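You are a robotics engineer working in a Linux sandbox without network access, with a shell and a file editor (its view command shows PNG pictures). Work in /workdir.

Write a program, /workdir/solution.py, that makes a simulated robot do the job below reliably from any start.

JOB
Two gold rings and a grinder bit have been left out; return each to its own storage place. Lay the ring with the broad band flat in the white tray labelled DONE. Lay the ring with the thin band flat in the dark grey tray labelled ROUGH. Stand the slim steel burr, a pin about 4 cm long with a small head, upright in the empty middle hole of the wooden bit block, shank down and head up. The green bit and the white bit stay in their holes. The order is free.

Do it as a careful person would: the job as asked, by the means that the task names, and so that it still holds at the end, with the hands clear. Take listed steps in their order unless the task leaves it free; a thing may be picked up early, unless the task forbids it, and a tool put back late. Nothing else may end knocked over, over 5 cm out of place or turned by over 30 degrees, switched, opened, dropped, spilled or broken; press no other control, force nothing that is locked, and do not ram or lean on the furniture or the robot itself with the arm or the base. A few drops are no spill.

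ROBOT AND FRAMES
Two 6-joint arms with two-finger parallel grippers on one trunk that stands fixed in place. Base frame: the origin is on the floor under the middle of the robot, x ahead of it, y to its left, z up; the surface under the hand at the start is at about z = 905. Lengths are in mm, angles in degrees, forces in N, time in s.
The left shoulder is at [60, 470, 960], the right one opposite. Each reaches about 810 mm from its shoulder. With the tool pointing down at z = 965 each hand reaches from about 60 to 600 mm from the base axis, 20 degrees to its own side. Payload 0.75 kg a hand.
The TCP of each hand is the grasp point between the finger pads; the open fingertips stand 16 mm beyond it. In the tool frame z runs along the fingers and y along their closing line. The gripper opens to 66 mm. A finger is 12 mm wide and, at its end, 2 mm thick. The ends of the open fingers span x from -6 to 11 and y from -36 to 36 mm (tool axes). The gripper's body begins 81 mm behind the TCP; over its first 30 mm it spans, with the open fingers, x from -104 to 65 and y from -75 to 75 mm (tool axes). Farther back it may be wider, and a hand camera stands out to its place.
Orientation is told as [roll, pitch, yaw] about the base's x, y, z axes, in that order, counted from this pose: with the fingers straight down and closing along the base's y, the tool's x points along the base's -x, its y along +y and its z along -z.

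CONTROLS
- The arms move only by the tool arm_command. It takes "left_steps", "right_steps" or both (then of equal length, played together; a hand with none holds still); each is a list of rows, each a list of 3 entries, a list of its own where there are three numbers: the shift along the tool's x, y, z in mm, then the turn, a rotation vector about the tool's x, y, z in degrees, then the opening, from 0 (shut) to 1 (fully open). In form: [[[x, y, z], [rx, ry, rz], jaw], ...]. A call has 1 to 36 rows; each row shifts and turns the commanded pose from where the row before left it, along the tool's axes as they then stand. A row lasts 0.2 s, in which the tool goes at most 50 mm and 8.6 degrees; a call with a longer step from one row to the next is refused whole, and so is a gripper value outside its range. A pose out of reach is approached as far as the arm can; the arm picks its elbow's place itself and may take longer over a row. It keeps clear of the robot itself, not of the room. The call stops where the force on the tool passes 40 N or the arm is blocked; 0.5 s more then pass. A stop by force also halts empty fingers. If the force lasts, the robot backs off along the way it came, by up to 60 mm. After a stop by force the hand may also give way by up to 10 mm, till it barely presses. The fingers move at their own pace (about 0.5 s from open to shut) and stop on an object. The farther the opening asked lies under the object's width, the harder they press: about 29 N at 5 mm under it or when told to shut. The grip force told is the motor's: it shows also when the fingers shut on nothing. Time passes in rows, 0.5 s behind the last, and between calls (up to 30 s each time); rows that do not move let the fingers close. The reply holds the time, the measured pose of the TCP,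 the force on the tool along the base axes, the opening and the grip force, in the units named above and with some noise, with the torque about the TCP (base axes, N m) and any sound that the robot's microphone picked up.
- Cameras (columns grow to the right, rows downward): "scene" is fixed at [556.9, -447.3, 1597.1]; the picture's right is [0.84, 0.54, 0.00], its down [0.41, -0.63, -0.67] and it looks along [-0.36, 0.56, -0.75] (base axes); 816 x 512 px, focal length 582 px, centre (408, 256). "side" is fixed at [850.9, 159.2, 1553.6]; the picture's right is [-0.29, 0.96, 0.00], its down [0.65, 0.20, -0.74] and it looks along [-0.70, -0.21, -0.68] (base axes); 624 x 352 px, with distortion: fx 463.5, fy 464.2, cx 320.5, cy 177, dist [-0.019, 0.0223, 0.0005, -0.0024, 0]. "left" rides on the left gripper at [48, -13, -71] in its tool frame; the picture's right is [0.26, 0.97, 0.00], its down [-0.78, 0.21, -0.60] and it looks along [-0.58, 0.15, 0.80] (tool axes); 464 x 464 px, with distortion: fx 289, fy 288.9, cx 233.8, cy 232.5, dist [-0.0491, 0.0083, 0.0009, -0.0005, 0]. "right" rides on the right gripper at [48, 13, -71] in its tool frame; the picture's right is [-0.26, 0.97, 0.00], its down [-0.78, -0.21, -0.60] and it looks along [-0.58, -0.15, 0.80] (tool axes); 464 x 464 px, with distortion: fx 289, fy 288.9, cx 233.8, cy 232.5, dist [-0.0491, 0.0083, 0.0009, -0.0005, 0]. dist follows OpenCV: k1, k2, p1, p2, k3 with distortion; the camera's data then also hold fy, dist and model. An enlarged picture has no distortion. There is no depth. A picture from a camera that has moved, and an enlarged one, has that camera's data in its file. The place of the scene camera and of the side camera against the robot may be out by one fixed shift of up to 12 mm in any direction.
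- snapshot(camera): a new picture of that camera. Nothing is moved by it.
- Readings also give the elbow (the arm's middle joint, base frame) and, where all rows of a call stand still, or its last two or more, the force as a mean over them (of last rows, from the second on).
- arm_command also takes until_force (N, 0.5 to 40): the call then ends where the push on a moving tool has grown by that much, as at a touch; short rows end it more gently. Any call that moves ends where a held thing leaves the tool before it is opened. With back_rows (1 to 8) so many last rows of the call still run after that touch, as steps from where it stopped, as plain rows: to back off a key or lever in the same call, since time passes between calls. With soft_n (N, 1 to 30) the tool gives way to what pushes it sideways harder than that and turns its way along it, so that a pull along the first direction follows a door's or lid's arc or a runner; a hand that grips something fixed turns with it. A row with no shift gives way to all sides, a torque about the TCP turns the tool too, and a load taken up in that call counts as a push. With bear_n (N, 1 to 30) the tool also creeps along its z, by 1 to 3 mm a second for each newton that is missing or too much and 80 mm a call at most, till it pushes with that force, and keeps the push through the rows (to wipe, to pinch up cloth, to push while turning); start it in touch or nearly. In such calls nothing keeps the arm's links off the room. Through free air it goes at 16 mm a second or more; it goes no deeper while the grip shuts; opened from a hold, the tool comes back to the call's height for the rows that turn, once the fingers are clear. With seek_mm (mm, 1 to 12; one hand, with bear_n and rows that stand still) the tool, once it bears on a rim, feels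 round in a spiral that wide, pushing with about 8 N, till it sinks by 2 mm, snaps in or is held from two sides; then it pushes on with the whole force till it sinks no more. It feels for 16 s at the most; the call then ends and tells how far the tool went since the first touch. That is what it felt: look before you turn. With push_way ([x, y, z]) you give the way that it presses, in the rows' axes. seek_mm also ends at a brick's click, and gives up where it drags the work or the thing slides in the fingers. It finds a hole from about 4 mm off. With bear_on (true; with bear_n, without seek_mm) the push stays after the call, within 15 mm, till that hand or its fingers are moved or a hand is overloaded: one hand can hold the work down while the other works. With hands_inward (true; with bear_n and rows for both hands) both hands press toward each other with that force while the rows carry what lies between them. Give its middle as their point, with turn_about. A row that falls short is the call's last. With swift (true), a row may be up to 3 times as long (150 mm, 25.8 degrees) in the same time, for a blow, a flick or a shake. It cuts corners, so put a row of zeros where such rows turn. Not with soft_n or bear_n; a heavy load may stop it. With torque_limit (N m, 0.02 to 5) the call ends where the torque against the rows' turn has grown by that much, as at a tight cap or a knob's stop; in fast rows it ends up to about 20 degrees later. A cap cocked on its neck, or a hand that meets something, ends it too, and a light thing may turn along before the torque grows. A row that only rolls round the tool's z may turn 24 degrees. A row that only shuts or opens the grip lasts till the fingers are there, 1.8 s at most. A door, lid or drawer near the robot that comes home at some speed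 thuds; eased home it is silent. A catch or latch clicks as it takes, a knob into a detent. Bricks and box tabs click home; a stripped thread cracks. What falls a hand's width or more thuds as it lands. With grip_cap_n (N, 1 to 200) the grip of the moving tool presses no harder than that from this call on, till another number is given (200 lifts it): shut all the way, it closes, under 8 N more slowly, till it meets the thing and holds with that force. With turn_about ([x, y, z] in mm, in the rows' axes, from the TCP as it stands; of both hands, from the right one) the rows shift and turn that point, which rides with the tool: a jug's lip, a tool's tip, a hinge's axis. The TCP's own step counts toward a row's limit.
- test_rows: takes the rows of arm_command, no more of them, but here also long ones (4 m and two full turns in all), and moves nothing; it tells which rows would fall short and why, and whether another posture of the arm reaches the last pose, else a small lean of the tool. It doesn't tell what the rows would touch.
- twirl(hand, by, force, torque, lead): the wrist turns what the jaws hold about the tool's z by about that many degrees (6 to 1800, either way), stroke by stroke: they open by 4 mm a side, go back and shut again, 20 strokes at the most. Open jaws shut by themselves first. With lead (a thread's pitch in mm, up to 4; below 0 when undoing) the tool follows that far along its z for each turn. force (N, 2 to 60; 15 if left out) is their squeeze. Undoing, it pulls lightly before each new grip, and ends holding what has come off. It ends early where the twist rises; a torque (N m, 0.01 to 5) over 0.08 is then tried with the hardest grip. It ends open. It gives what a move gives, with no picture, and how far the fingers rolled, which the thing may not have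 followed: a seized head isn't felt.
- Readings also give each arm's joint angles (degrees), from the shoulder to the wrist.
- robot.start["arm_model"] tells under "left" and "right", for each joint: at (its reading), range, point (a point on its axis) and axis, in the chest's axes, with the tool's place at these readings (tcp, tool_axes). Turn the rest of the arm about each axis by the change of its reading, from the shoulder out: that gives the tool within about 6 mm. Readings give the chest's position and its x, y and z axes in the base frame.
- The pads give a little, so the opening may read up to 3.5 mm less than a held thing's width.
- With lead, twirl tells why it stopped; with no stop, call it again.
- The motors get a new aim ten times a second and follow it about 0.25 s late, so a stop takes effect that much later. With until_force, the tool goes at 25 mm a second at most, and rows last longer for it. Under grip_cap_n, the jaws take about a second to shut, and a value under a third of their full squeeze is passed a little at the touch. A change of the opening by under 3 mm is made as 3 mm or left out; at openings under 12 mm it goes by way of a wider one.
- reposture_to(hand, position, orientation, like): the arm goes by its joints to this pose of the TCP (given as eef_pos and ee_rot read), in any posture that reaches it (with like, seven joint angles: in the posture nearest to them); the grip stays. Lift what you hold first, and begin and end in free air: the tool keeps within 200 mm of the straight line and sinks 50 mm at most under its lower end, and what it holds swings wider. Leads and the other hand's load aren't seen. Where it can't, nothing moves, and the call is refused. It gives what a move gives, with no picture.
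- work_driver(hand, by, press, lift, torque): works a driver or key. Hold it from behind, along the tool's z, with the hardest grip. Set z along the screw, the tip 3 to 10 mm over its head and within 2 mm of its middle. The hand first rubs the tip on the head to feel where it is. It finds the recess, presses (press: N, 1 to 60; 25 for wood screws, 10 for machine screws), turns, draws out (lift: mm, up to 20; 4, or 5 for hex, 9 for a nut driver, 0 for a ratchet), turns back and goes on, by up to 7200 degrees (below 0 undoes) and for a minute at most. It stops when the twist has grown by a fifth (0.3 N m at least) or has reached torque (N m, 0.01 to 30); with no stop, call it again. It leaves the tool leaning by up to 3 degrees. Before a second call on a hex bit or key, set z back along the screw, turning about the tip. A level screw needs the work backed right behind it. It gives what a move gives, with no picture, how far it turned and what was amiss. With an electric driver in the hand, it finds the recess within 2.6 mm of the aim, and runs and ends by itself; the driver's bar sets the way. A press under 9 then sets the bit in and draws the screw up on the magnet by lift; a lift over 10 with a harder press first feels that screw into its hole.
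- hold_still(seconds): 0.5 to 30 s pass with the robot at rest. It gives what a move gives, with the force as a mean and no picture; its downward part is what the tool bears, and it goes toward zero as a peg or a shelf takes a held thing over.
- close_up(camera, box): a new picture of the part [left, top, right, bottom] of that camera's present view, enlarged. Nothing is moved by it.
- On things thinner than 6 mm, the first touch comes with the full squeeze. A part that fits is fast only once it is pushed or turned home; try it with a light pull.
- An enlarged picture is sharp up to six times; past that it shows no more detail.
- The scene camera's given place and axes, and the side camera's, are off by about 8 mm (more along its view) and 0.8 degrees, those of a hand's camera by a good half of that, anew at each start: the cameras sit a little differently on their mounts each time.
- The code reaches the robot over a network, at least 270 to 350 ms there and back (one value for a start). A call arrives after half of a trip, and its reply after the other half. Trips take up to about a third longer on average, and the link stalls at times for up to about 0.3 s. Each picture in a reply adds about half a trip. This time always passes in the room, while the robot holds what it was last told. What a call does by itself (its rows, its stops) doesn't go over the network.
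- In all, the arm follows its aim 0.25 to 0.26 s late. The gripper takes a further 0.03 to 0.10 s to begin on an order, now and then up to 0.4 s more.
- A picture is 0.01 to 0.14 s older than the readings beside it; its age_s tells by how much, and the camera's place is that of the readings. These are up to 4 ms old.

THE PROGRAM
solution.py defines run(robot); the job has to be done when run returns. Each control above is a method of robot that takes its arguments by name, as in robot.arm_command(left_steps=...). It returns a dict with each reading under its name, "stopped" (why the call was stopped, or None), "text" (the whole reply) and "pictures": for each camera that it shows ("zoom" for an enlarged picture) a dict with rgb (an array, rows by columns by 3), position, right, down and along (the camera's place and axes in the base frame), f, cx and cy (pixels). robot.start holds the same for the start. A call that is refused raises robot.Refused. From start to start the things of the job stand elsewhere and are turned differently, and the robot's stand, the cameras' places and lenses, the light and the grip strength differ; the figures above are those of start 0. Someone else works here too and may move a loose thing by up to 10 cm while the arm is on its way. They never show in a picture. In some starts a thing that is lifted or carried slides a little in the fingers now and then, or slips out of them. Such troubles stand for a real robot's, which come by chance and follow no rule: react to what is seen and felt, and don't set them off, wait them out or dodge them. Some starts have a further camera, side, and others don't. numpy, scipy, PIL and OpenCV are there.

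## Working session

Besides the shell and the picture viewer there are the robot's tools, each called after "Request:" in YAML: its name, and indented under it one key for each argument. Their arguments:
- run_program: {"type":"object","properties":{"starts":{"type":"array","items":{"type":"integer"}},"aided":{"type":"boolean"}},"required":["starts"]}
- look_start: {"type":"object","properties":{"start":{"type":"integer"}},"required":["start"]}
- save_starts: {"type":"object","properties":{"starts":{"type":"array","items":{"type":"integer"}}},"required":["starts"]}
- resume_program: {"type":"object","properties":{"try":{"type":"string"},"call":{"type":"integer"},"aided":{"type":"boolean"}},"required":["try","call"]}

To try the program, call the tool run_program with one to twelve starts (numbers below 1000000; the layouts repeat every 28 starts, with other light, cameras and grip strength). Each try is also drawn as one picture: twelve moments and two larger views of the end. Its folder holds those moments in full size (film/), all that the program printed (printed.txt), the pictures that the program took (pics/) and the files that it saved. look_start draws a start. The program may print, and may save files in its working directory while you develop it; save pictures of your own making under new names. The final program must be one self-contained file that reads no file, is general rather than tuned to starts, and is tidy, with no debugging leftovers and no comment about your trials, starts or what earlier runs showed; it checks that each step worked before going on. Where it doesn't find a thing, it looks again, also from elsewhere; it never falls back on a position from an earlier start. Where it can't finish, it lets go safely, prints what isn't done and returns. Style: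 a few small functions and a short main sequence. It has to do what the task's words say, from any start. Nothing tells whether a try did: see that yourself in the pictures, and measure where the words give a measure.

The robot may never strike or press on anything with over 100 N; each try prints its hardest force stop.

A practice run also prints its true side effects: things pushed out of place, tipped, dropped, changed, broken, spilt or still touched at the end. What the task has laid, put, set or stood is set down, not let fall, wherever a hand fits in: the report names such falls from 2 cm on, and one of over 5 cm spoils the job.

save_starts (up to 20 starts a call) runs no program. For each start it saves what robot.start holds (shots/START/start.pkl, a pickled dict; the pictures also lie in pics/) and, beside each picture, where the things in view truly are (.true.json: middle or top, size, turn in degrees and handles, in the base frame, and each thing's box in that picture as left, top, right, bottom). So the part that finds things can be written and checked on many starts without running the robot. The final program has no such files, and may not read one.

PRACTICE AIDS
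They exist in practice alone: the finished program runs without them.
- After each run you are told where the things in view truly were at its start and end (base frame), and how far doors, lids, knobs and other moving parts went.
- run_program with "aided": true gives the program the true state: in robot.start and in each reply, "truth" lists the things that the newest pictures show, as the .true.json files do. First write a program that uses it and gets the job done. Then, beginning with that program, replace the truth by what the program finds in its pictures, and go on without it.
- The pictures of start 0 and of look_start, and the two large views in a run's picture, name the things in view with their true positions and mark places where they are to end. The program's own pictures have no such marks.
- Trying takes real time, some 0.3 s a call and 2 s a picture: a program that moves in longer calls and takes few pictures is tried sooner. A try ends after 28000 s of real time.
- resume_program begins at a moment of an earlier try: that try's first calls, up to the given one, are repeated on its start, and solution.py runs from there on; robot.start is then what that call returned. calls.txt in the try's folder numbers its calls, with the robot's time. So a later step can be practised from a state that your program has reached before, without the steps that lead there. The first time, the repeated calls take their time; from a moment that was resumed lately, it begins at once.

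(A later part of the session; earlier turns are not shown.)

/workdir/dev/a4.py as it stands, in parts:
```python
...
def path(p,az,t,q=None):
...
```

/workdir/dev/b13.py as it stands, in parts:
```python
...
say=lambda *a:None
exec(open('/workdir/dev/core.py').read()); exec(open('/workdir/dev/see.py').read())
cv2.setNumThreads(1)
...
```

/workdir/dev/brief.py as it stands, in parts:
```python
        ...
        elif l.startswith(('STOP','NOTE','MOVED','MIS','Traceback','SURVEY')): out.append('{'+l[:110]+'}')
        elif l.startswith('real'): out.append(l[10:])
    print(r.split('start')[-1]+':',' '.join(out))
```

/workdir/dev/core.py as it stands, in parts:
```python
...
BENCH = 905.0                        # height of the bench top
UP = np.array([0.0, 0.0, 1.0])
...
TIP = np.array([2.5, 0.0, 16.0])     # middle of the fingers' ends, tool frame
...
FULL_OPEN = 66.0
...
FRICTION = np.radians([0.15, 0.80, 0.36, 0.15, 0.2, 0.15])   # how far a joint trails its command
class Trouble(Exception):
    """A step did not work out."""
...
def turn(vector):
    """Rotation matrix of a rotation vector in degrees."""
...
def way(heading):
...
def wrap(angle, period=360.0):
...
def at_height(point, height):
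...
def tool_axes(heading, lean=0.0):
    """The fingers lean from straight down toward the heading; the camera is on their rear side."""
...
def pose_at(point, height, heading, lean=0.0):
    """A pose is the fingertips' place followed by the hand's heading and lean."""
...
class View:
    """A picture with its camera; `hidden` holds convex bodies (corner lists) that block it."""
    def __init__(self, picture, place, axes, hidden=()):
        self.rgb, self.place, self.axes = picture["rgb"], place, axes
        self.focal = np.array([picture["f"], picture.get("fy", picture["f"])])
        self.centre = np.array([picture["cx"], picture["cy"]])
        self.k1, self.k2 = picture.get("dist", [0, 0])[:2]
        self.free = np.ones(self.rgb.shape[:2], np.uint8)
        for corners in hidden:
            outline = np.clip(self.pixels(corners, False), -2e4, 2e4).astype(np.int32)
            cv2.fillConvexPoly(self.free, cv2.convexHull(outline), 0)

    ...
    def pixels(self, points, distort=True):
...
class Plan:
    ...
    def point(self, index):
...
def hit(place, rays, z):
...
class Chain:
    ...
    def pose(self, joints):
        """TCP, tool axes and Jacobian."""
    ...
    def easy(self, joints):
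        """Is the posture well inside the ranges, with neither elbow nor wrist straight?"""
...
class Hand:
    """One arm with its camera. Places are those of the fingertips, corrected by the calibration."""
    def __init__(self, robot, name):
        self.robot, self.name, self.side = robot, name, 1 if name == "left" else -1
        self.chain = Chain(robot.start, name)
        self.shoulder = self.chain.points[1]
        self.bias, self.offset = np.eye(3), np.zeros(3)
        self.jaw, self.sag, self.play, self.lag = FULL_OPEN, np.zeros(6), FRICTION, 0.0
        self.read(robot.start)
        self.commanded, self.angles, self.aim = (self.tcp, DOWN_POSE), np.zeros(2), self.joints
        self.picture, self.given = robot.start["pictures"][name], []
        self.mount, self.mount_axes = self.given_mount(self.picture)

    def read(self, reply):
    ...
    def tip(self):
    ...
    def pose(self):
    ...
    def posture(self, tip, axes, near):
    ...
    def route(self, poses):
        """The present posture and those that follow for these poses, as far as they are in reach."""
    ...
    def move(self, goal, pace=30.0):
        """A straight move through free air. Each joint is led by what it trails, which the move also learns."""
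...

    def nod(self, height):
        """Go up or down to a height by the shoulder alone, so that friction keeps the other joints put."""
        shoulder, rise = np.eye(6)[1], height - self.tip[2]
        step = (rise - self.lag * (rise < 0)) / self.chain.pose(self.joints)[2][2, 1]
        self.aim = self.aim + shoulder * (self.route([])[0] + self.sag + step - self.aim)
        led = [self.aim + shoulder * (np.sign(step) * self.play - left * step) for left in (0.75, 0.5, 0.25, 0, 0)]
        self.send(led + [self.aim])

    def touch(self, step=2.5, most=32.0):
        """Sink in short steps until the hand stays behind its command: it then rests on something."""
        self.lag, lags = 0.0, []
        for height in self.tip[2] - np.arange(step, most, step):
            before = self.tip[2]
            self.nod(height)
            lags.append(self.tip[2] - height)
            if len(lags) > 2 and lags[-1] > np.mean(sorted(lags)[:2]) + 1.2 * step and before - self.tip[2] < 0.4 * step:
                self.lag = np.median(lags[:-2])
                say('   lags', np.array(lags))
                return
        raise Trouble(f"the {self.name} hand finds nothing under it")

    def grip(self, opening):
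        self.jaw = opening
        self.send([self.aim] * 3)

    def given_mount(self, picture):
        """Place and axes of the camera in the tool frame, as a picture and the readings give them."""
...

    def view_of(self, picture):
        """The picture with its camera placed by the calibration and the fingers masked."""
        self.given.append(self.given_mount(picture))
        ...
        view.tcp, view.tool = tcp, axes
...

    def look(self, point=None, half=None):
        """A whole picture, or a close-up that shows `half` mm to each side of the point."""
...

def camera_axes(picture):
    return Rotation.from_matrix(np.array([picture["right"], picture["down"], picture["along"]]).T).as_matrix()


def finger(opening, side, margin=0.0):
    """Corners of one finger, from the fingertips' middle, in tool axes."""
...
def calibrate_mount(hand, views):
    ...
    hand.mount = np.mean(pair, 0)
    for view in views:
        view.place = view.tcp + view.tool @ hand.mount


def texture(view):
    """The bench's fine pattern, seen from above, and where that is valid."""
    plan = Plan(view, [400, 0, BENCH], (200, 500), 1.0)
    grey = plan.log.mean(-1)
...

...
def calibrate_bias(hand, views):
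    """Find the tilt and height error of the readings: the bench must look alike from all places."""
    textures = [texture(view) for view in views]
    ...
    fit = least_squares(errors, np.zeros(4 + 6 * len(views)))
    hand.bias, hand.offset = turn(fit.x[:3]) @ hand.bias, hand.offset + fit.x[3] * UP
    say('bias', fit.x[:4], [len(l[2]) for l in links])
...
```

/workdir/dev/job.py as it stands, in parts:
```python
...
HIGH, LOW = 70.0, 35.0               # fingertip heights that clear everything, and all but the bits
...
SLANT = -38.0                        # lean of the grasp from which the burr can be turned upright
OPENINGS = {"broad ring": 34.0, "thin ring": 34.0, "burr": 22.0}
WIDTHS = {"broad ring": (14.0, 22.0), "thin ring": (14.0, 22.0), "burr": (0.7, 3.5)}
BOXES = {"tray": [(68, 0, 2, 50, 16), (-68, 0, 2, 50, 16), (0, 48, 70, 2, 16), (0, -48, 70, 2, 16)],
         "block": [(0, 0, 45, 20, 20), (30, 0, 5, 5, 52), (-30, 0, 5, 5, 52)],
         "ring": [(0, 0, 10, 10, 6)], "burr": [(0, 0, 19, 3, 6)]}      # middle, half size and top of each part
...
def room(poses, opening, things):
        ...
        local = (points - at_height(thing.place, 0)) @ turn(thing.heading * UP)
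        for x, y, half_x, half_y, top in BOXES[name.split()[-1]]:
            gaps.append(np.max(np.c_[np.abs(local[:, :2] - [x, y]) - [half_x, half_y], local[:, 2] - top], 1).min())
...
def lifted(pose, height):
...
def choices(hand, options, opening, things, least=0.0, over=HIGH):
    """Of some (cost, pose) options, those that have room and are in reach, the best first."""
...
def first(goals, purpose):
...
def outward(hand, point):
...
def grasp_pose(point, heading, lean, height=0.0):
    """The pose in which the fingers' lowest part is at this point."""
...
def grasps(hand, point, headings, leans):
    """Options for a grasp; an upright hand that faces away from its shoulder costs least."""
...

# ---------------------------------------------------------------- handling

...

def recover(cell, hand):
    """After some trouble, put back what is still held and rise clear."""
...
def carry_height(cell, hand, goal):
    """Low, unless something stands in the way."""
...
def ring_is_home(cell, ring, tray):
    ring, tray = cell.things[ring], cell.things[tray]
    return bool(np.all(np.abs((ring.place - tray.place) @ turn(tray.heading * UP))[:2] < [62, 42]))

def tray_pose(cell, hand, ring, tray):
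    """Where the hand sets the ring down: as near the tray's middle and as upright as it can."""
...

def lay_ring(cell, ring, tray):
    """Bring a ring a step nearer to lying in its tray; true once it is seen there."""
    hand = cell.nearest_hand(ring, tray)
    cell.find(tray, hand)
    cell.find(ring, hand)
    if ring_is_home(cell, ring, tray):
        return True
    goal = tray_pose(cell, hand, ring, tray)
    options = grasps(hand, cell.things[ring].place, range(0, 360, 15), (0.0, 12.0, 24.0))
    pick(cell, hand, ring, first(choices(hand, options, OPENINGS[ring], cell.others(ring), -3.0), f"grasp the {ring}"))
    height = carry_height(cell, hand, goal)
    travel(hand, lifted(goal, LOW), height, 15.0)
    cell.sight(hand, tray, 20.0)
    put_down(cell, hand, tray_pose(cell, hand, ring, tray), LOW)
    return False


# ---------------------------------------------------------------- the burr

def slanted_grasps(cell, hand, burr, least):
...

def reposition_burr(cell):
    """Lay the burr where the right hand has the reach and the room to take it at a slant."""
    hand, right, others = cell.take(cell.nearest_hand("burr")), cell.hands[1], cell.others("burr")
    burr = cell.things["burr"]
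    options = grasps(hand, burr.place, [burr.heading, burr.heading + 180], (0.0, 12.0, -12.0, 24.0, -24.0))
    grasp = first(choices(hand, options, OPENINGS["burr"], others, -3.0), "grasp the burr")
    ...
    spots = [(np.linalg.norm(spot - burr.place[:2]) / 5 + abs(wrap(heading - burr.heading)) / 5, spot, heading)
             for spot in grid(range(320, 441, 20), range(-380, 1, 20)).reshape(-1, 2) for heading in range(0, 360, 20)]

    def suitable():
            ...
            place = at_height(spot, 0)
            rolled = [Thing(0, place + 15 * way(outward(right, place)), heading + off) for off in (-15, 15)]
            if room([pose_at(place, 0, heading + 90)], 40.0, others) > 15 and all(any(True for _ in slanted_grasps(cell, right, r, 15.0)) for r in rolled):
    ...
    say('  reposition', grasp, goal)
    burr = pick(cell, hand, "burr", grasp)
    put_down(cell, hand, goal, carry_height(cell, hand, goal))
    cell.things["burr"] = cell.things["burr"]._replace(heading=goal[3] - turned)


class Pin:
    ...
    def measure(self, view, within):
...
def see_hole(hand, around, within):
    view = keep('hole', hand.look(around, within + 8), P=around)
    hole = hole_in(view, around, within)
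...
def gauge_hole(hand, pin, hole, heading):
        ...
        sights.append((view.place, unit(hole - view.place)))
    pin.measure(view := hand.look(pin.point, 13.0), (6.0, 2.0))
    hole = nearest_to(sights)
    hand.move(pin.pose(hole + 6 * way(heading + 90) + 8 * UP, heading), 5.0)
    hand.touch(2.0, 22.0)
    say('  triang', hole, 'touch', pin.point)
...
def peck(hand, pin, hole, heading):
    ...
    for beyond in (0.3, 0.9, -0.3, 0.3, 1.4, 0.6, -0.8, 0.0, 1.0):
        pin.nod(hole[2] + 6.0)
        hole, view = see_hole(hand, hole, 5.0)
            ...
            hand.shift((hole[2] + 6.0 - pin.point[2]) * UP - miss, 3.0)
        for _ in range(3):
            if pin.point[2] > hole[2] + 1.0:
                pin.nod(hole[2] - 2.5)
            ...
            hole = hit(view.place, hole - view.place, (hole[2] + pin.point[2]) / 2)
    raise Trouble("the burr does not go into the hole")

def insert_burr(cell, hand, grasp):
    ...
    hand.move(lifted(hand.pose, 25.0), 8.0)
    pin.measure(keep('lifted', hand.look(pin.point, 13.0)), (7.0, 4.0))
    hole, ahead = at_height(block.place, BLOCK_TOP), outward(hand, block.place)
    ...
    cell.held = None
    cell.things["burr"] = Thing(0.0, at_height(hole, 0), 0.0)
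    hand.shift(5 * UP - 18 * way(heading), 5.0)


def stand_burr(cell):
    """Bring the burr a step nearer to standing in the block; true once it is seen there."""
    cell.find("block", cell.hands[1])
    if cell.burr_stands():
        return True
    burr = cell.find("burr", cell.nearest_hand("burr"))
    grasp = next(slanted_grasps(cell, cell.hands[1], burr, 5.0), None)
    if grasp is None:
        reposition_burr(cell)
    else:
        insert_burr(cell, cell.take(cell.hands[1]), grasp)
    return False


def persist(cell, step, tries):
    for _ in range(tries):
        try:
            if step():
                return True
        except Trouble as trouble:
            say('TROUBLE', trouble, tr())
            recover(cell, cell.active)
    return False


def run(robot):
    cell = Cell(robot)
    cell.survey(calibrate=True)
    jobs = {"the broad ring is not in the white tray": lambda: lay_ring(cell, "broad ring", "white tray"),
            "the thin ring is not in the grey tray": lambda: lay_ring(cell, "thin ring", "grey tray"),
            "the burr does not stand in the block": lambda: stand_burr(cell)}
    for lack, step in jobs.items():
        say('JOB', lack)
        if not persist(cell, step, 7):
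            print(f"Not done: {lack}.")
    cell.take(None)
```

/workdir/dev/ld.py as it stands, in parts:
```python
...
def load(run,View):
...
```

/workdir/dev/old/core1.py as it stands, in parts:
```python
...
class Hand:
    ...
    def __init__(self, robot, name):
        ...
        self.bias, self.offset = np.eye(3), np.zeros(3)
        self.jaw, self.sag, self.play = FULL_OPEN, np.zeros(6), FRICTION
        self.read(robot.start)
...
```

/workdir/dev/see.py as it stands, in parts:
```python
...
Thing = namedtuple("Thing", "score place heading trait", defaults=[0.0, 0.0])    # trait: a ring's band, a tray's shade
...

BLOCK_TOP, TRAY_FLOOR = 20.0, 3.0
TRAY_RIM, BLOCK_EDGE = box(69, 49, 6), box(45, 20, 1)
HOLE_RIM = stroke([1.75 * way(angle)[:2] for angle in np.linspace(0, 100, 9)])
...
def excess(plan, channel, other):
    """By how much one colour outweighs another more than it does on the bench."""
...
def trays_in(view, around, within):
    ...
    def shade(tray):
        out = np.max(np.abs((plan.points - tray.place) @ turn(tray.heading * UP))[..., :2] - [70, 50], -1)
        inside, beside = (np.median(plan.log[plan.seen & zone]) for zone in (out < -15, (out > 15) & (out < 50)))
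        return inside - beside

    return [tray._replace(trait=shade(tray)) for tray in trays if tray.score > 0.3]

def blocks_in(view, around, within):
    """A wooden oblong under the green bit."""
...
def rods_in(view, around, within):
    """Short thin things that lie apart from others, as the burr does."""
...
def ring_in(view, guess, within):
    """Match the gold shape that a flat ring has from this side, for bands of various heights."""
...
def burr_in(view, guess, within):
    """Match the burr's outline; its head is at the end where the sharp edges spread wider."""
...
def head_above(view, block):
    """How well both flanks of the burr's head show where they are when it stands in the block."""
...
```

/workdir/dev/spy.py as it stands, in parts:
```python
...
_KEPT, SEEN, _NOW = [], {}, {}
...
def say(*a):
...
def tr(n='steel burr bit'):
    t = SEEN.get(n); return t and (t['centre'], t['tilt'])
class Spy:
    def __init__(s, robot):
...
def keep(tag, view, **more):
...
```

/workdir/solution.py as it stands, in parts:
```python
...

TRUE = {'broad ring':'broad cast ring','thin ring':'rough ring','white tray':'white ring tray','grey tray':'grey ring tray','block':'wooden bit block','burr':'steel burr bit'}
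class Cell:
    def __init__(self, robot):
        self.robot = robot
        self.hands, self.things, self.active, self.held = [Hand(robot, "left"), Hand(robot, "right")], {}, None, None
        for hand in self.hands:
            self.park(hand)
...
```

```bash
cd /workdir && python3 - <<'E'
import re
def sub(path, pairs):
    s=open(path).read()
    for a,b in pairs:
        assert s.count(a)==1,(path,a,s.count(a))
        s=s.replace(a,b)
    open(path,'w').write(s)
def cut(path,a,b,new):
    s=open(path).read(); i=s.index(a); j=s.index(b,i) if b else len(s)
    open(path,'w').write(s[:i]+new+s[j:])
sub('dev/see.py',[("""        inside, beside = (np.median(plan.log[plan.seen & zone]) for zone in (out < -15, (out > 15) & (out < 50)))
        return inside - beside
""","""        light = plan.log.mean(-1) + 5 * excess(plan, 0, 2)      # the grey tray is darker and bluer than the white one
        return np.median(light[plan.seen & (out < -20)]) - np.median(light[plan.seen & (out > 10) & (out < 70)])
"""),("for tray in trays if tray.score > 0.3]","for tray in trays if tray.score > 0.35]")])
c='dev/core.py'
sub(c,[("self.jaw, self.sag, self.play, self.lag = FULL_OPEN, np.zeros(6), FRICTION, 0.0","self.jaw, self.sag, self.play = FULL_OPEN, np.zeros(6), FRICTION"),
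("""        shoulder, rise = np.eye(6)[1], height - self.tip[2]
        step = (rise - self.lag * (rise < 0)) / self.chain.pose(self.joints)[2][2, 1]
""","""        shoulder, step = np.eye(6)[1], (height - self.tip[2]) / self.chain.pose(self.joints)[2][2, 1]
"""),
("""        self.picture, self.given = robot.start["pictures"][name], []
        self.mount, self.mount_axes = self.given_mount(self.picture)
""","""        self.picture = robot.start["pictures"][name]
        self.given = [self.given_mount(self.picture)]
        self.mount = self.given[0][0]
"""),
("""        self.rgb, self.place, self.axes = picture["rgb"], place, axes
""","""        self.rgb, self.place, self.axes = picture["rgb"], place, axes
"""),
("""    for view in views:
        view.place = view.tcp + view.tool @ hand.mount


def texture""","""

def texture"""),
('''"""Find the tilt and height error of the readings: the bench must look alike from all places."""''','''"""Find how the hand is turned against its readings: the bench must look alike from all places."""'''),
])
cut(c,"    def touch(","    def grip(",'''    def touch(self, level, step=2.5, depth=15.0):
        """Sink in short steps until the hand rests on something, or is `depth` under the level where it should."""
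        aim, still, trace = self.tip[2], 0, []
        while self.tip[2] > level - depth and self.tip[2] < aim + 14 and still < (2 if self.tip[2] < level + 2.5 else 4):
            before, aim = self.tip[2], aim - step
            self.nod(aim)
            still = still + 1 if before - self.tip[2] < 0.2 * step else 0
            trace.append(self.tip[2] - level)  # DEV
        say('   touch', np.array(trace))

''')
cut(c,"    def view_of(","def camera_axes",'''    def reading_of(self, picture):
        """The TCP and the tool's axes when a picture was taken, free of the readings' noise."""
        place, axes = (np.mean(part, 0) for part in zip(*self.given))
        tool = camera_axes(picture) @ axes.T
        return picture["position"] - tool @ place, tool

    def view_of(self, picture):
        """The picture with its camera placed by the calibration and the fingers masked."""
        tcp, tool = self.reading_of(picture)
        tcp, tool = tcp + self.offset, self.bias @ tool
        fingers = [tcp + (TIP + finger(self.opening, side, 0.6)) @ tool.T for side in (-1, 1)]
        view = View(picture, tcp + tool @ self.mount, self.bias @ camera_axes(picture), fingers)
        view.tcp, view.tool = tcp, tool
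        return view

    def shoot(self, box=None):
        reply = self.robot.close_up(camera=self.name, box=box) if box else self.robot.snapshot(camera=self.name)
        picture = reply["pictures"]["zoom" if box else self.name]
        self.given.append(self.given_mount(picture))
        self.tcp, self.read_axes = self.reading_of(picture)
        return picture

    def close_up(self, point, half):
        """A view that shows `half` mm to each side of the point."""
        whole = View(self.picture, self.tcp + self.offset + self.axes @ self.mount, self.axes @ self.given[-1][1])
        size = np.array(whole.rgb.shape[1::-1])
        reach = np.clip(half * whole.focal[0] / ((point - whole.place) @ whole.axes[:, 2]), size.min() / 12, size.min() / 2)
        middle = np.clip(whole.pixels(point), reach, size - reach)
        return self.view_of(self.shoot(np.r_[middle - reach, middle + reach].round().astype(int).tolist()))


''')
cut(c,"    hand.bias, hand.offset = turn",None,'''    hand.bias = turn(fit.x[:3]) @ hand.bias
    say('bias', fit.x[:4], [len(l[2]) for l in links])
''')
j='dev/job.py'
sub(j,[("BLOCK_TOP, TRAY_FLOOR = 20.0, 3.0\n","")])
cut(j,"# ---------------------------------------------------------------- handling","def recover",'''def rise(hand, height=HIGH):
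    if hand.tip[2] < BENCH + height - 5:
        above = lifted(hand.pose, height)
        if len(hand.route([above])) < 2:
            above[:3] -= 40 * way(outward(hand, hand.tip))
        hand.move(above, 10.0)


def travel(hand, goal, height=HIGH, pace=30.0):
    """Up to a safe height, across, and down to the goal."""
    rise(hand, height)
    hand.move(lifted(goal, height), pace)
    if goal[2] < BENCH + height:
        hand.move(goal, 10.0)


# ---------------------------------------------------------------- finding

SURVEY = np.array([(200, 270), (350, 330), (350, 130), (330, -10), (200, 70)])     # for the left hand; mirrored for the right
FINDERS = {"tray": trays_in, "block": blocks_in, "ring": rings_in, "burr": rods_in}
PAIRS = (("white tray", "grey tray"), ("broad ring", "thin ring"))                # the first has the greater trait


def kind(name):
    return name.split()[-1]


def apart(one, other):
    return np.linalg.norm((one.place - other.place)[:2])


class Cell:
    """The two hands, of which one works at a time, and what is known of the things."""

    def __init__(self, robot):
        self.hands, self.active, self.held = [Hand(robot, "left"), Hand(robot, "right")], None, None
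        self.things, self.seen_by, self.views, self.surveys = {}, {}, [], 0

    def take(self, hand):
        """Park the other hand and let this one work."""
        for other in self.hands:
            if other is not hand and self.active in (None, other):
                self.active = other
                travel(other, pose_at([260, 380 * other.side], 170, 0))
        self.active = hand
        return hand

    def others(self, name):
        return {other: thing for other, thing in self.things.items() if other != name}

    def nearest_hand(self, *names):
        places = [(self.things.get(name) or self.find(name)).place for name in names]
        return min(self.hands, key=lambda hand: max(np.linalg.norm(place - hand.shoulder) for place in places))

    def survey(self):
        """Photograph the bench with both hands, each time from other places; the first time, calibrate them."""
        self.views, aside = [], 30 * way(137 * self.surveys)[:2] * (self.surveys > 0)
        for hand in self.hands:
            rise(self.take(hand))
            hand.jaw, pictures = FULL_OPEN, []
            for spot in SURVEY * [1, hand.side] + aside:
                travel(hand, pose_at(spot, 170, 0))
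                pictures.append(hand.shoot())
            for calibrate in (calibrate_mount, calibrate_bias) * (self.surveys == 0):
                calibrate(hand, [hand.view_of(picture) for picture in pictures])
            self.views += [keep('survey', hand.view_of(picture), hand=hand.name) for picture in pictures]
        self.surveys += 1
        say('SURVEY', self.surveys)

    def is_new(self, name, thing):
        """Is this something else than the other things that are known?"""
        size = {"tray": 80, "ring": 30}.get(kind(name), 0)
        return all(apart(thing, other) > size for key, other in self.others(name).items() if kind(key) == kind(name))

    def leads(self, name):
        """The likeliest few places of a thing, going by the last survey."""
        found, leads = [], []
        for view in self.views:
            found += FINDERS[kind(name)](view, np.array([370, view.tcp[1]]), np.array([160, 200]))
        for thing in sorted(found, key=lambda thing: -thing.score):
            if self.is_new(name, thing) and all(apart(thing, lead) > 30 for lead in leads):
                leads.append(thing._replace(place=at_height(thing.place, 0)))
        say(' leads', name, [(round(float(t.score), 2), *t.place[:2].round().tolist()) for t in leads[:5]])
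        return leads[:4]

    def guesses(self, name):
        yield from [self.things[name]] if name in self.things else self.leads(name)
        for _ in range(2):
            self.survey()
            yield from self.leads(name)

    def inspect(self, name, hand):
        """Look closely at where a thing is thought to be; gives it, or None."""
        guess, (short, height) = self.things[name], (55, 120) if kind(name) == "tray" else (90, HIGH)
        ahead = outward(hand, guess.place)
        rise(self.take(hand))
        hand.jaw = FULL_OPEN
        travel(hand, pose_at(guess.place - short * way(ahead), height, ahead))
        if kind(name) == "tray":
            found = trays_in(keep('close', hand.view_of(hand.shoot()), name=name, guess=tuple(guess)), guess.place, 100)
        elif kind(name) == "ring":
            found = [ring for ring in [ring_in(keep('close', hand.close_up(guess.place, 45), name=name, guess=tuple(guess)), guess, 30)] if ring.score > 0.45]
        elif name == "block":
            view = keep('close', hand.close_up(at_height(guess.place, 25), 75), name=name, guess=tuple(guess))
            found = [block._replace(trait=head_above(view, block)) for block in blocks_in(view, guess.place, 30)]
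        else:
            view = keep('close', hand.close_up(guess.place, 55), name=name, guess=tuple(guess))
            found = [burr_in(view, rod._replace(place=at_height(rod.place, 0)), 8) for rod in rods_in(view, guess.place, 30)[:1]]
            say('   rods', rods_in(view, guess.place, 30), found)
            found = [burr for burr in found if burr.score > 0.3 and burr.trait > 0.12]
        return next((thing._replace(place=at_height(thing.place, 0)) for thing in found if self.is_new(name, thing)), None)

    def find(self, name, hand=None):
        """See a thing afresh, looking for it elsewhere if it has gone. Of a pair, the traits tell which is which."""
        for self.things[name] in self.guesses(name):
            thing = self.inspect(name, hand or self.nearest_hand(name))
            say(' find', name, self.active.name, shown(name, thing))
            if thing:
                self.things[name], self.seen_by[name] = thing, self.active
                break
            del self.things[name]
        else:
            raise Trouble(f"the {name} is nowhere to be seen")
        for one, other in PAIRS:
            if {one, other} <= self.things.keys() and self.things[one].trait < self.things[other].trait:
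                for known in (self.things, self.seen_by):
                    known[one], known[other] = known[other], known[one]
                raise Trouble(f"the {one} was taken for the {other}")
        return thing

    def find_with_neighbours(self, name, hand=None):
        """The hands place things a little differently, so what stands close must be seen by the same one."""
        thing, hand = self.find(name, hand), self.active
        for other, neighbour in self.others(name).items():
            if kind(other) in ("tray", "block") and apart(thing, neighbour) < 130 and self.seen_by.get(other) is not hand:
                self.find(other, hand)
        return thing

    def sight(self, hand, name, within):
        """Measure a ring or the burr again from the pose of the grasp."""
        guess = self.things[name]
        view = keep('sight', hand.close_up(guess.place, within + (22 if name == "burr" else 14)), name=name, guess=tuple(guess))
        thing = (burr_in if name == "burr" else ring_in)(view, guess, within)
        say('  sight', name, shown(name, thing))
        if thing.score < 0.3 or abs(wrap(thing.heading - guess.heading)) > 90:
            raise Trouble(f"the {name} is not lying where it was")
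        self.things[name] = thing._replace(trait=guess.trait)
        return thing


# ---------------------------------------------------------------- handling

def pick(cell, hand, name, goal):
    """Straddle the thing, rest the fingertips beside it, check by sight, and grip."""
    thing = cell.things[name]
    turned, lean = goal[3] - thing.heading, goal[4]
    cell.take(hand).jaw = OPENINGS[name]
    travel(hand, lifted(goal, 30.0))
    thing = cell.sight(hand, name, 15.0)
    for height in (12.0, 6.0, 6.0, 6.0, 6.0):
        hand.move(grasp_pose(thing.place, thing.heading + turned, lean, height), 6.0)
        hand.touch(goal[2])
        if abs(hand.tip[2] - goal[2]) > 12:
            raise Trouble(f"the fingers do not find the surface beside the {name}")
        hand.offset = hand.offset + (goal[2] - hand.tip[2]) * UP
        thing = cell.sight(hand, name, 10.0)
        goal = grasp_pose(thing.place, thing.heading + turned, lean)
        miss = np.abs((hand.tip - goal[:3]) @ turn(goal[3] * UP))
        say('  miss', miss, hand.offset, goal[3] - hand.angles[0])
        if miss[0] < (1.2 if lean == SLANT else 2.0) and miss[1] < 3.0:
            break
        hand.nod(hand.tip[2] + 6.0)
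    else:
        raise Trouble(f"the fingers do not settle beside the {name}")
    hand.grip(0.0)
    say('  opening', hand.opening)
    if not WIDTHS[name][0] < hand.opening < WIDTHS[name][1]:
        hand.grip(OPENINGS[name])
        raise Trouble(f"the {name} was not gripped")
    cell.held = name, goal
    return thing


def put_down(cell, hand, goal, height=HIGH):
    """Carry the held thing to the goal, lower it till it rests, and let go."""
    name = cell.held[0]
    travel(hand, lifted(goal, goal[2] - BENCH + 17.0), height, 15.0)
    hand.touch(goal[2])
    if abs(hand.tip[2] - goal[2]) > 10:
        raise Trouble(f"the {name} does not come to rest where it should")
    cell.things[name] = cell.things[name]._replace(place=at_height(hand.tip, 0))
    hand.grip(OPENINGS[name] - 4.0)
    cell.held = None
    hand.move(lifted(hand.pose, LOW), 10.0)


''')
cut(j,"def lay_ring","# ---------------------------------------------------------------- the burr",'''def lay_ring(cell, ring, tray):
    """Bring a ring a step nearer to lying in its tray; true once it is seen there."""
    hand = cell.nearest_hand(ring, tray)
    cell.find(tray, hand)
    cell.find_with_neighbours(ring, hand)
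    if ring_is_home(cell, ring, tray):
        return True
    goal = tray_pose(cell, cell.take(hand), ring, tray)
    options = grasps(hand, cell.things[ring].place, range(0, 360, 15), (0.0, 12.0, 24.0))
    pick(cell, hand, ring, first(choices(hand, options, OPENINGS[ring], cell.others(ring), -3.0), f"grasp the {ring}"))
    put_down(cell, hand, goal, carry_height(cell, hand, goal))
    return False


''')
sub(j,[("""for x, y, half_x, half_y, top in BOXES[name.split()[-1]]""","""for x, y, half_x, half_y, top in BOXES[kind(name)]"""),
("[62, 42]","[60, 40]"),
("""    hand, right, others = cell.take(cell.nearest_hand("burr")), cell.hands[1], cell.others("burr")
    burr = cell.things["burr"]
""","""    burr, right, others = cell.things["burr"], cell.hands[1], cell.others("burr")
"""),
("def reposition_burr(cell):","def reposition_burr(cell, hand):"),
("range(320, 441, 20)","range(320, 421, 20)"),
("for off in (-15, 15)]","for off in (0, -15, 15)]"),
("""    burr = pick(cell, hand, "burr", grasp)
    put_down(cell, hand, goal, carry_height(cell, hand, goal))
    cell.things["burr"] = cell.things["burr"]._replace(heading=goal[3] - turned)
""","""    pick(cell, hand, "burr", grasp)
    put_down(cell, hand, goal, carry_height(cell, hand, goal))
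"""),
("""    def nod(self, height):
        self.hand.nod(height + self.hand.tip[2] - self.point[2])
""","""    def level(self, height):
        \"\"\"The fingertips' height when the end is at this one.\"\"\"
        return height + self.hand.tip[2] - self.point[2]
"""),
("hand.look(around, within + 8)","hand.close_up(around, within + 8)"),
("pin.measure(view := hand.look(pin.point, 13.0), (6.0, 2.0))","pin.measure(keep('pin', hand.close_up(pin.point, 13.0)), (6.0, 2.0))"),
("hand.touch(2.0, 22.0)","hand.touch(pin.level(hole[2]), 2.0, 10.0)"),
("hand.look(pin.point, 13.0)), (7.0, 4.0))","hand.close_up(pin.point, 13.0)), (7.0, 4.0))"),
("pin.nod(hole[2] + 6.0)","hand.nod(pin.level(hole[2] + 6.0))"),
("""    cell.things["burr"] = Thing(0.0, at_height(hole, 0), 0.0)
""","""    cell.things["burr"] = Thing(0.0, at_height(hole, 0))
"""),
])
cut(j,"        for _ in range(3):\n            if pin.point[2] > hole[2] + 1.0",'    raise Trouble("the burr does not go','''        hand.touch(pin.level(hole[2]), 2.0, 5.0)
        say('  peck', beyond, (pin.point - hole) @ turn(heading * UP), tr())
        if pin.point[2] < hole[2] - 3.5:
            return hole
        hole = hit(view.place, hole - view.place, (hole[2] + pin.point[2]) / 2)
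''')
cut(j,"def stand_burr",None,'''def stand_burr(cell):
    """Bring the burr a step nearer to standing in the block; true once it is seen there."""
    right = cell.hands[1]
    if cell.find("block", right).trait > 0.5:
        return True
    burr, hand = cell.find_with_neighbours("burr"), cell.seen_by["burr"]
    grasp = next(slanted_grasps(cell, right, burr, 5.0), None) if hand is right else None
    if grasp is None:
        reposition_burr(cell, hand)
    else:
        insert_burr(cell, right, grasp)
    return False


# ---------------------------------------------------------------- the job

def persist(cell, step, tries):
    """Repeat a step until it tells that it is done; gives the last trouble if it never does."""
    reason = "it was not seen in its place"
    for _ in range(tries):
        try:
            if step():
                return None
        except Trouble as trouble:
            reason = str(trouble)
            say('TROUBLE', trouble, tr())
            recover(cell, cell.active)
    return reason


def run(robot):
    cell = Cell(robot)
    jobs = {"the broad ring is not in the white tray": lambda: lay_ring(cell, "broad ring", "white tray"),
            "the thin ring is not in the grey tray": lambda: lay_ring(cell, "thin ring", "grey tray"),
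            "the burr does not stand in the block": lambda: stand_burr(cell)}
    persist(cell, lambda: cell.survey() or True, 2)
    for name in (*PAIRS[0], *PAIRS[1], "block", "burr"):
        persist(cell, lambda: cell.find(name), 1)
    for _ in range(2):
        reasons = {lack: say('JOB', lack) or persist(cell, step, 6) for lack, step in jobs.items()}
    persist(cell, lambda: cell.take(None) or True, 2)
    for lack, reason in reasons.items():
        if reason:
            print(f"Not done: {lack} ({reason}).")
''')
s=open('dev/spy.py').read()
s=s.replace("class Spy:","""TRUE = {'broad ring':'broad cast ring','thin ring':'rough ring','white tray':'white ring tray','grey tray':'grey ring tray','block':'wooden bit block','burr':'steel burr bit'}
def shown(name, thing):
    if not thing: return 'NONE ' + str(tr(TRUE[name]))
    t = SEEN.get(TRUE[name]); d = (thing.place - t['centre'])[:2] if t else np.zeros(2)
    return f"{thing.score:.2f} {thing.place[:2]} h{thing.heading:.0f} t{thing.trait:.2f} d{d.round()}" + (' OFF' if np.linalg.norm(d) > 32 else '')
class Spy:""")
open('dev/spy.py','w').write(s)
s=open('dev/brief.py').read()
s=s.replace("        elif l.startswith('real')","        elif l.startswith('find') and ('NONE' in l or 'OFF' in l): out.append('?'+l.split()[1]+('-' if 'NONE' in l else '!'))\n        elif l.startswith('real')")
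open('dev/brief.py','w').write(s)
E
cat dev/core.py dev/see.py dev/job.py dev/spy.py > solution.py && python3 -m pyflakes solution.py 2>&1 | head; python3 -c "import solution"; sed -n '/^def calibrate_mount/,/^def texture/p' dev/core.py
```

```text
python3.13: No module named pyflakes
def calibrate_mount(hand, views):
    """Place the camera in the tool frame by where it sees the fingertips; two views must agree."""
    corners = [TIP + [TIP_HALF, side * hand.opening / 2, 0] for side in (-1, 1)]
    mounts = [nearest_to(list(zip(corners, rays))) for rays in (fingertip_rays(hand, view) for view in views) if rays]
    say('mounts', np.array(mounts) - hand.mount)
    pairs = itertools.combinations([m for m in mounts if np.linalg.norm(m - hand.mount) < 12], 2)
    pair = min(pairs, key=lambda pair: np.linalg.norm(pair[0] - pair[1]), default=[hand.mount])
    hand.mount = np.mean(pair, 0)


def texture(view):
```

Request:
run_program:
  starts: [38,41,42]
  aided: true

```text
start 38: the program ran to its end; ended at 411 s after 266 calls; force stops 0; side effects: none; picture: runs/018_start38/film.png
truly, at the start (base frame, mm): broad cast ring middle [292.0, 137.0, 908.0], turned 7.0 degrees; white ring tray top [426.0, 277.0, 908.0], turned 29.0 degrees; rough ring middle [321.0, 15.0, 907.0], turned 98.0 degrees; grey ring tray top [402.0, 11.0, 908.0], turned 76.0 degrees; steel burr bit middle [339.0, -100.0, 908.0], turned 90.0 degrees; bit block middle hole top [308.0, -213.0, 915.0], turned 73.0 degrees; white felt bob middle [317.0, -184.0, 935.0], turned 73.0 degrees; green rubber point middle [300.0, -241.0, 936.0], turned 73.0 degrees; wooden bit block middle [308.0, -213.0, 915.0], turned 73.0 degrees; grey ring tray middle [402.0, 11.0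, 913.0], turned 76.0 degrees; white ring tray middle [426.0, 277.0, 913.0], turned 29.0 degrees; wooden ring stick middle [518.0, 60.0, 916.0], turned 94.0 degrees; blow gun trigger middle [522.0, -213.0, 914.0], turned to -0.0 degrees (shut 0.0, open 14.0); blue blow gun middle [546.0, -185.0, 914.0], turned 90.0 degrees; yellow polishing cloth middle [602.0, 203.0, 906.0], its own corners [[690.0, 118.0, 906.0], [686.0, 286.0, 907.0], [519.0, 284.0, 908.0], [522.0, 117.0, 906.0]], 100% lying open; red rouge bar middle [600.0, -10.0, 916.0], turned 100.0 degrees
truly, at the end (base frame, mm): broad cast ring middle [292.0, 137.0, 908.0], turned 7.0 degrees; white ring tray top [426.0, 277.0, 908.0], turned 29.0 degrees; rough ring middle [321.0, 15.0, 907.0], turned 98.0 degrees; grey ring tray top [402.0, 11.0, 908.0], turned 76.0 degrees; steel burr bit middle [339.0, -100.0, 908.0], turned 90.0 degrees; bit block middle hole top [308.0, -213.0, 915.0], turned 73.0 degrees; green rubber point middle [300.0, -241.0, 936.0], turned 73.0 degrees; wooden bit block middle [308.0, -213.0, 915.0], turned 73.0 degrees; white felt bob middle [317.0, -184.0, 935.0], turned 73.0 degrees; white ring tray middle [426.0, 277.0, 913.0], turned 29.0 degrees; red air cock middle [558.0, -520.0, 967.0], turned to 90.0 degrees (shut 0.0, open 90.0); blow gun trigger middle [522.0, -213.0, 914.0], turned to -0.0 degrees (shut 0.0, open 14.0); blue blow gun middle [546.0, -185.0, 914.0], turned 90.0 degrees; blue blow gun hose middle [618.0, -298.0, 910.0]; yellow polishing cloth middle [602.0, 203.0, 906.0], its own corners [[690.0, 118.0, 906.0], [686.0, 286.0, 907.0], [519.0, 284.0, 908.0], [522.0, 117.0, 906.0]], 100% lying open; grey ring tray middle [402.0, 11.0, 913.0], turned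 76.0 degrees
truly, parts that move: blow gun trigger turns from 0 (shut) to 14 (open) degrees: -0 at the start, -0 to -0 on the way, -0 at the end; red air cock turns from 0 (shut) to 90 (open) degrees: 90 at the start, 90 to 90 on the way, 90 at the end; bench scale tare button slides from 0 (shut) to 2 (open) mm: -0 at the start, -0 to -0 on the way, -0 at the end
Not done: the broad ring is not in the white tray (the left arm does not reach [ 330.  -10. 1075.]).
Not done: the thin ring is not in the grey tray (the left arm does not reach [ 330.  -10. 1075.]).
Not done: the burr does not stand in the block (the left arm does not reach [ 330.  -10. 1075.]).

start 41: the program ran to its end; ended at 401 s after 266 calls; force stops 0; side effects: none; picture: runs/018_start41/film.png
truly, at the start (base frame, mm): broad cast ring middle [323.0, 107.0, 908.0], turned 80.0 degrees; white ring tray top [394.0, 267.0, 908.0], turned 153.0 degrees; rough ring middle [272.0, -48.0, 907.0], turned 133.0 degrees; grey ring tray top [391.0, 2.0, 908.0], turned -85.0 degrees; steel burr bit middle [339.0, -100.0, 908.0], turned 90.0 degrees; bit block middle hole top [395.0, -288.0, 915.0], turned -41.0 degrees; green rubber point middle [372.0, -270.0, 936.0], turned -41.0 degrees; white felt bob middle [418.0, -308.0, 935.0], turned -41.0 degrees; wooden bit block middle [395.0, -288.0, 915.0], turned -41.0 degrees; grey ring tray middle [391.0, 2.0, 913.0], turned -85.0 degrees; white ring tray middle [394.0, 267.0, 913.0], turned 153.0 degrees; blow gun trigger middle [522.0, -213.0, 914.0], turned to -0.0 degrees (shut 0.0, open 14.0); blue blow gun middle [546.0, -185.0, 914.0], turned 90.0 degrees; wooden ring stick middle [518.0, 60.0, 916.0], turned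 94.0 degrees; red rouge bar middle [600.0, -10.0, 916.0], turned 100.0 degrees; blue blow gun hose middle [618.0, -298.0, 910.0]
truly, at the end (base frame, mm): broad cast ring middle [323.0, 107.0, 908.0], turned 80.0 degrees; white ring tray top [394.0, 267.0, 908.0], turned 153.0 degrees; rough ring middle [272.0, -48.0, 907.0], turned 133.0 degrees; grey ring tray top [391.0, 2.0, 908.0], turned -85.0 degrees; steel burr bit middle [339.0, -100.0, 908.0], turned 90.0 degrees; bit block middle hole top [395.0, -288.0, 915.0], turned -41.0 degrees; green rubber point middle [372.0, -270.0, 936.0], turned -41.0 degrees; white felt bob middle [418.0, -308.0, 935.0], turned -41.0 degrees; wooden bit block middle [395.0, -288.0, 915.0], turned -41.0 degrees; white ring tray middle [394.0, 267.0, 913.0], turned 153.0 degrees; bench scale tare button middle [534.0, 525.0, 924.0], slid to -0.0 (shut 0.0, open 2.0); red air cock middle [558.0, -520.0, 967.0], turned to 90.0 degrees (shut 0.0, open 90.0); blow gun trigger middle [522.0, -213.0, 914.0], turned to -0.0 degrees (shut 0.0, open 14.0); blue blow gun middle [546.0, -185.0, 914.0], turned 90.0 degrees; blue blow gun hose middle [618.0, -298.0, 910.0]; yellow polishing cloth middle [602.0, 202.0, 906.0], its own corners [[690.0, 118.0, 906.0], [686.0, 285.0, 907.0], [519.0, 283.0, 908.0], [522.0, 117.0, 906.0]], 100% lying open
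truly, parts that move: blow gun trigger turns from 0 (shut) to 14 (open) degrees: -0 at the start, -0 to -0 on the way, -0 at the end; bench scale tare button slides from 0 (shut) to 2 (open) mm: -0 at the start, -0 to -0 on the way, -0 at the end; press ram slides from 0 (shut) to 42 (open) mm: 0 at the start, 0 to 0 on the way, 0 at the end; red air cock turns from 0 (shut) to 90 (open) degrees: 90 at the start, 90 to 90 on the way, 90 at the end
Not done: the broad ring is not in the white tray (the left arm does not reach [ 330.  -10. 1075.]).
Not done: the thin ring is not in the grey tray (the left arm does not reach [ 330.  -10. 1075.]).
Not done: the burr does not stand in the block (the left arm does not reach [ 330.  -10. 1075.]).

start 42: the program ran to its end; ended at 419 s after 266 calls; force stops 0; side effects: none; picture: runs/018_start42/film.png
truly, at the start (base frame, mm): broad cast ring middle [304.0, 95.0, 908.0], turned -17.0 degrees; white ring tray top [348.0, 253.0, 908.0], turned -113.0 degrees; rough ring middle [299.0, 51.0, 907.0], turned -94.0 degrees; grey ring tray top [440.0, 0.0, 908.0], turned 90.0 degrees; steel burr bit middle [339.0, -100.0, 908.0], turned 90.0 degrees; bit block middle hole top [362.0, -241.0, 915.0], turned 169.0 degrees; white felt bob middle [333.0, -235.0, 935.0], turned 169.0 degrees; green rubber point middle [391.0, -245.0, 936.0], turned 169.0 degrees; wooden bit block middle [362.0, -241.0, 915.0], turned 169.0 degrees; white ring tray middle [348.0, 253.0, 913.0], turned -113.0 degrees; grey ring tray middle [440.0, 0.0, 913.0], turned 90.0 degrees; wooden ring stick middle [518.0, 60.0, 916.0], turned 94.0 degrees; blow gun trigger middle [522.0, -213.0, 914.0], turned to -0.0 degrees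 (shut 0.0, open 14.0); blue blow gun middle [546.0, -185.0, 914.0], turned 90.0 degrees; red rouge bar middle [600.0, -10.0, 916.0], turned 100.0 degrees; yellow polishing cloth middle [602.0, 202.0, 906.0], its own corners [[690.0, 118.0, 906.0], [686.0, 285.0, 907.0], [519.0, 283.0, 908.0], [522.0, 117.0, 906.0]], 100% lying open
truly, at the end (base frame, mm): broad cast ring middle [304.0, 95.0, 908.0], turned -17.0 degrees; white ring tray top [348.0, 253.0, 908.0], turned -113.0 degrees; rough ring middle [299.0, 51.0, 907.0], turned -94.0 degrees; grey ring tray top [440.0, 0.0, 908.0], turned 90.0 degrees; steel burr bit middle [339.0, -100.0, 908.0], turned 90.0 degrees; bit block middle hole top [362.0, -241.0, 915.0], turned 169.0 degrees; white felt bob middle [333.0, -235.0, 935.0], turned 169.0 degrees; white ring tray middle [348.0, 253.0, 913.0], turned -113.0 degrees; green rubber point middle [391.0, -245.0, 936.0], turned 169.0 degrees; wooden bit block middle [362.0, -241.0, 915.0], turned 169.0 degrees; red air cock middle [558.0, -520.0, 967.0], turned to 90.0 degrees (shut 0.0, open 90.0); blow gun trigger middle [522.0, -213.0, 914.0], turned to -0.0 degrees (shut 0.0, open 14.0); blue blow gun middle [546.0, -185.0, 914.0], turned 90.0 degrees; blue blow gun hose middle [618.0, -298.0, 910.0]; yellow polishing cloth middle [602.0, 202.0, 906.0], its own corners [[690.0, 118.0, 906.0], [686.0, 285.0, 907.0], [519.0, 283.0, 908.0], [522.0, 117.0, 906.0]], 100% lying open; lot card middle [380.0, 760.0, 905.0], turned -94.0 degrees
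truly, parts that move: blow gun trigger turns from 0 (shut) to 14 (open) degrees: -0 at the start, -0 to -0 on the way, -0 at the end; red air cock turns from 0 (shut) to 90 (open) degrees: 90 at the start, 90 to 90 on the way, 90 at the end; bench scale tare button slides from 0 (shut) to 2 (open) mm: -0 at the start, -0 to -0 on the way, -0 at the end; press ram slides from 0 (shut) to 42 (open) mm: 0 at the start, 0 to 0 on the way, 0 at the end
Not done: the broad ring is not in the white tray (the left arm does not reach [ 330.  -10. 1075.]).
Not done: the thin ring is not in the grey tray (the left arm does not reach [ 330.  -10. 1075.]).
Not done: the burr does not stand in the block (the left arm does not reach [ 330.  -10. 1075.]).
```

```bash
cd /workdir && cat > dev/c1.py <<'E'
import sys,pickle; sys.path.insert(0,'/workdir/dev')
say=lambda *a:None
keep=lambda t,v,**k:v
for f in ('core','see','job'): exec(open(f'/workdir/dev/{f}.py').read())
class R: start=pickle.load(open('/workdir/shots/0/start.pkl','rb'))
h=Hand(R,'left')
for height,lean in ((170,0),(170,15),(120,0),(120,15),(70,0),(70,15),(0,0),(0,24),(0,36)):
    print(height,lean,end=': ')
    for a in (-60,-45,-20):
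        ok=[d for d in range(200,800,10) if h.chain.easy(h.posture(at_height(h.shoulder+d*way(a),height),tool_axes(a,lean),h.joints))]
        ok2=[d for d in range(200,800,10) if h.posture(at_height(h.shoulder+d*way(a),height),tool_axes(a,lean),h.joints) is not None]
        print(a,ok[0],ok[-1],ok2[-1],end=' | ')
    print()
print(h.shoulder)
E
python3 dev/c1.py
```

```text
170 0: -60 200 500 500 | -45 200 500 500 | -20 200 500 500 | 
170 15: -60 200 560 560 | -45 200 560 560 | -20 200 560 560 | 
120 0: -60 200 530 530 | -45 200 530 530 | -20 200 530 530 | 
120 15: -60 200 590 590 | -45 200 590 590 | -20 200 590 590 | 
70 0: -60 200 550 550 | -45 200 550 550 | -20 200 550 550 | 
70 15: -60 200 610 610 | -45 200 610 610 | -20 200 610 610 | 
0 0: -60 200 580 580 | -45 200 580 580 | -20 200 580 580 | 
0 24: -60 200 670 670 | -45 200 670 670 | -20 200 670 670 | 
0 36: -60 200 710 710 | -45 200 710 710 | -20 200 710 710 | 
[ 59.9 470.  960.1]
```

```bash
cd /workdir && cat > dev/ed.py <<'E'
def sub(path, pairs):
    s=open(path).read()
    for a,b in pairs:
        assert s.count(a)==1,(path,a,s.count(a))
        s=s.replace(a,b)
    open(path,'w').write(s)
def cut(path,a,b,new):
    s=open(path).read(); i=s.index(a); j=s.index(b,i) if b else len(s)
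    open(path,'w').write(s[:i]+new+s[j:])
c,e,j='/workdir/dev/core.py','/workdir/dev/see.py','/workdir/dev/job.py'
def build():
    s=''.join(open(f'/workdir/dev/{f}.py').read() for f in ('core','see','job','spy')); compile(s,'s','exec'); open('/workdir/solution.py','w').write(s)
E
cd dev && python3 - <<'E'
from ed import *
sub(j,[("SURVEY = np.array([(200, 270), (350, 330), (350, 130), (330, -10), (200, 70)])     # for the left hand; mirrored for the right",
"SURVEY = np.array([(200, 270, 0), (350, 330, 0), (350, 130, 0), (200, 70, 0), (300, 75, -40)])    # x, y, heading of the left hand"),
("30 * way(137 * self.surveys)[:2] * (self.surveys > 0)","25 * way(137 * self.surveys) * (self.surveys > 0)"),
("""            for spot in SURVEY * [1, hand.side] + aside:
                travel(hand, pose_at(spot, 170, 0))
""","""            for x, y, heading in SURVEY * [1, hand.side, hand.side] + aside:
                travel(hand, pose_at([x, y], 170, heading))
"""),
("calibrate(hand, [hand.view_of(picture) for picture in pictures])","calibrate(hand, [hand.view_of(picture) for picture in pictures[:4]])"),
("""        ahead = outward(hand, guess.place)
        rise(""","""        ahead, far = outward(hand, guess.place), np.linalg.norm((guess.place - hand.shoulder)[:2])
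        rise("""),
("pose_at(guess.place - short * way(ahead), height, ahead))","pose_at(hand.shoulder + min(far - short, 520) * way(ahead), height, ahead))"),
("np.array([370, view.tcp[1]]), np.array([160, 200])","np.array([370, view.place[1]]), np.array([160, 230])"),
])
build()
E
```

```text
(no output)
```

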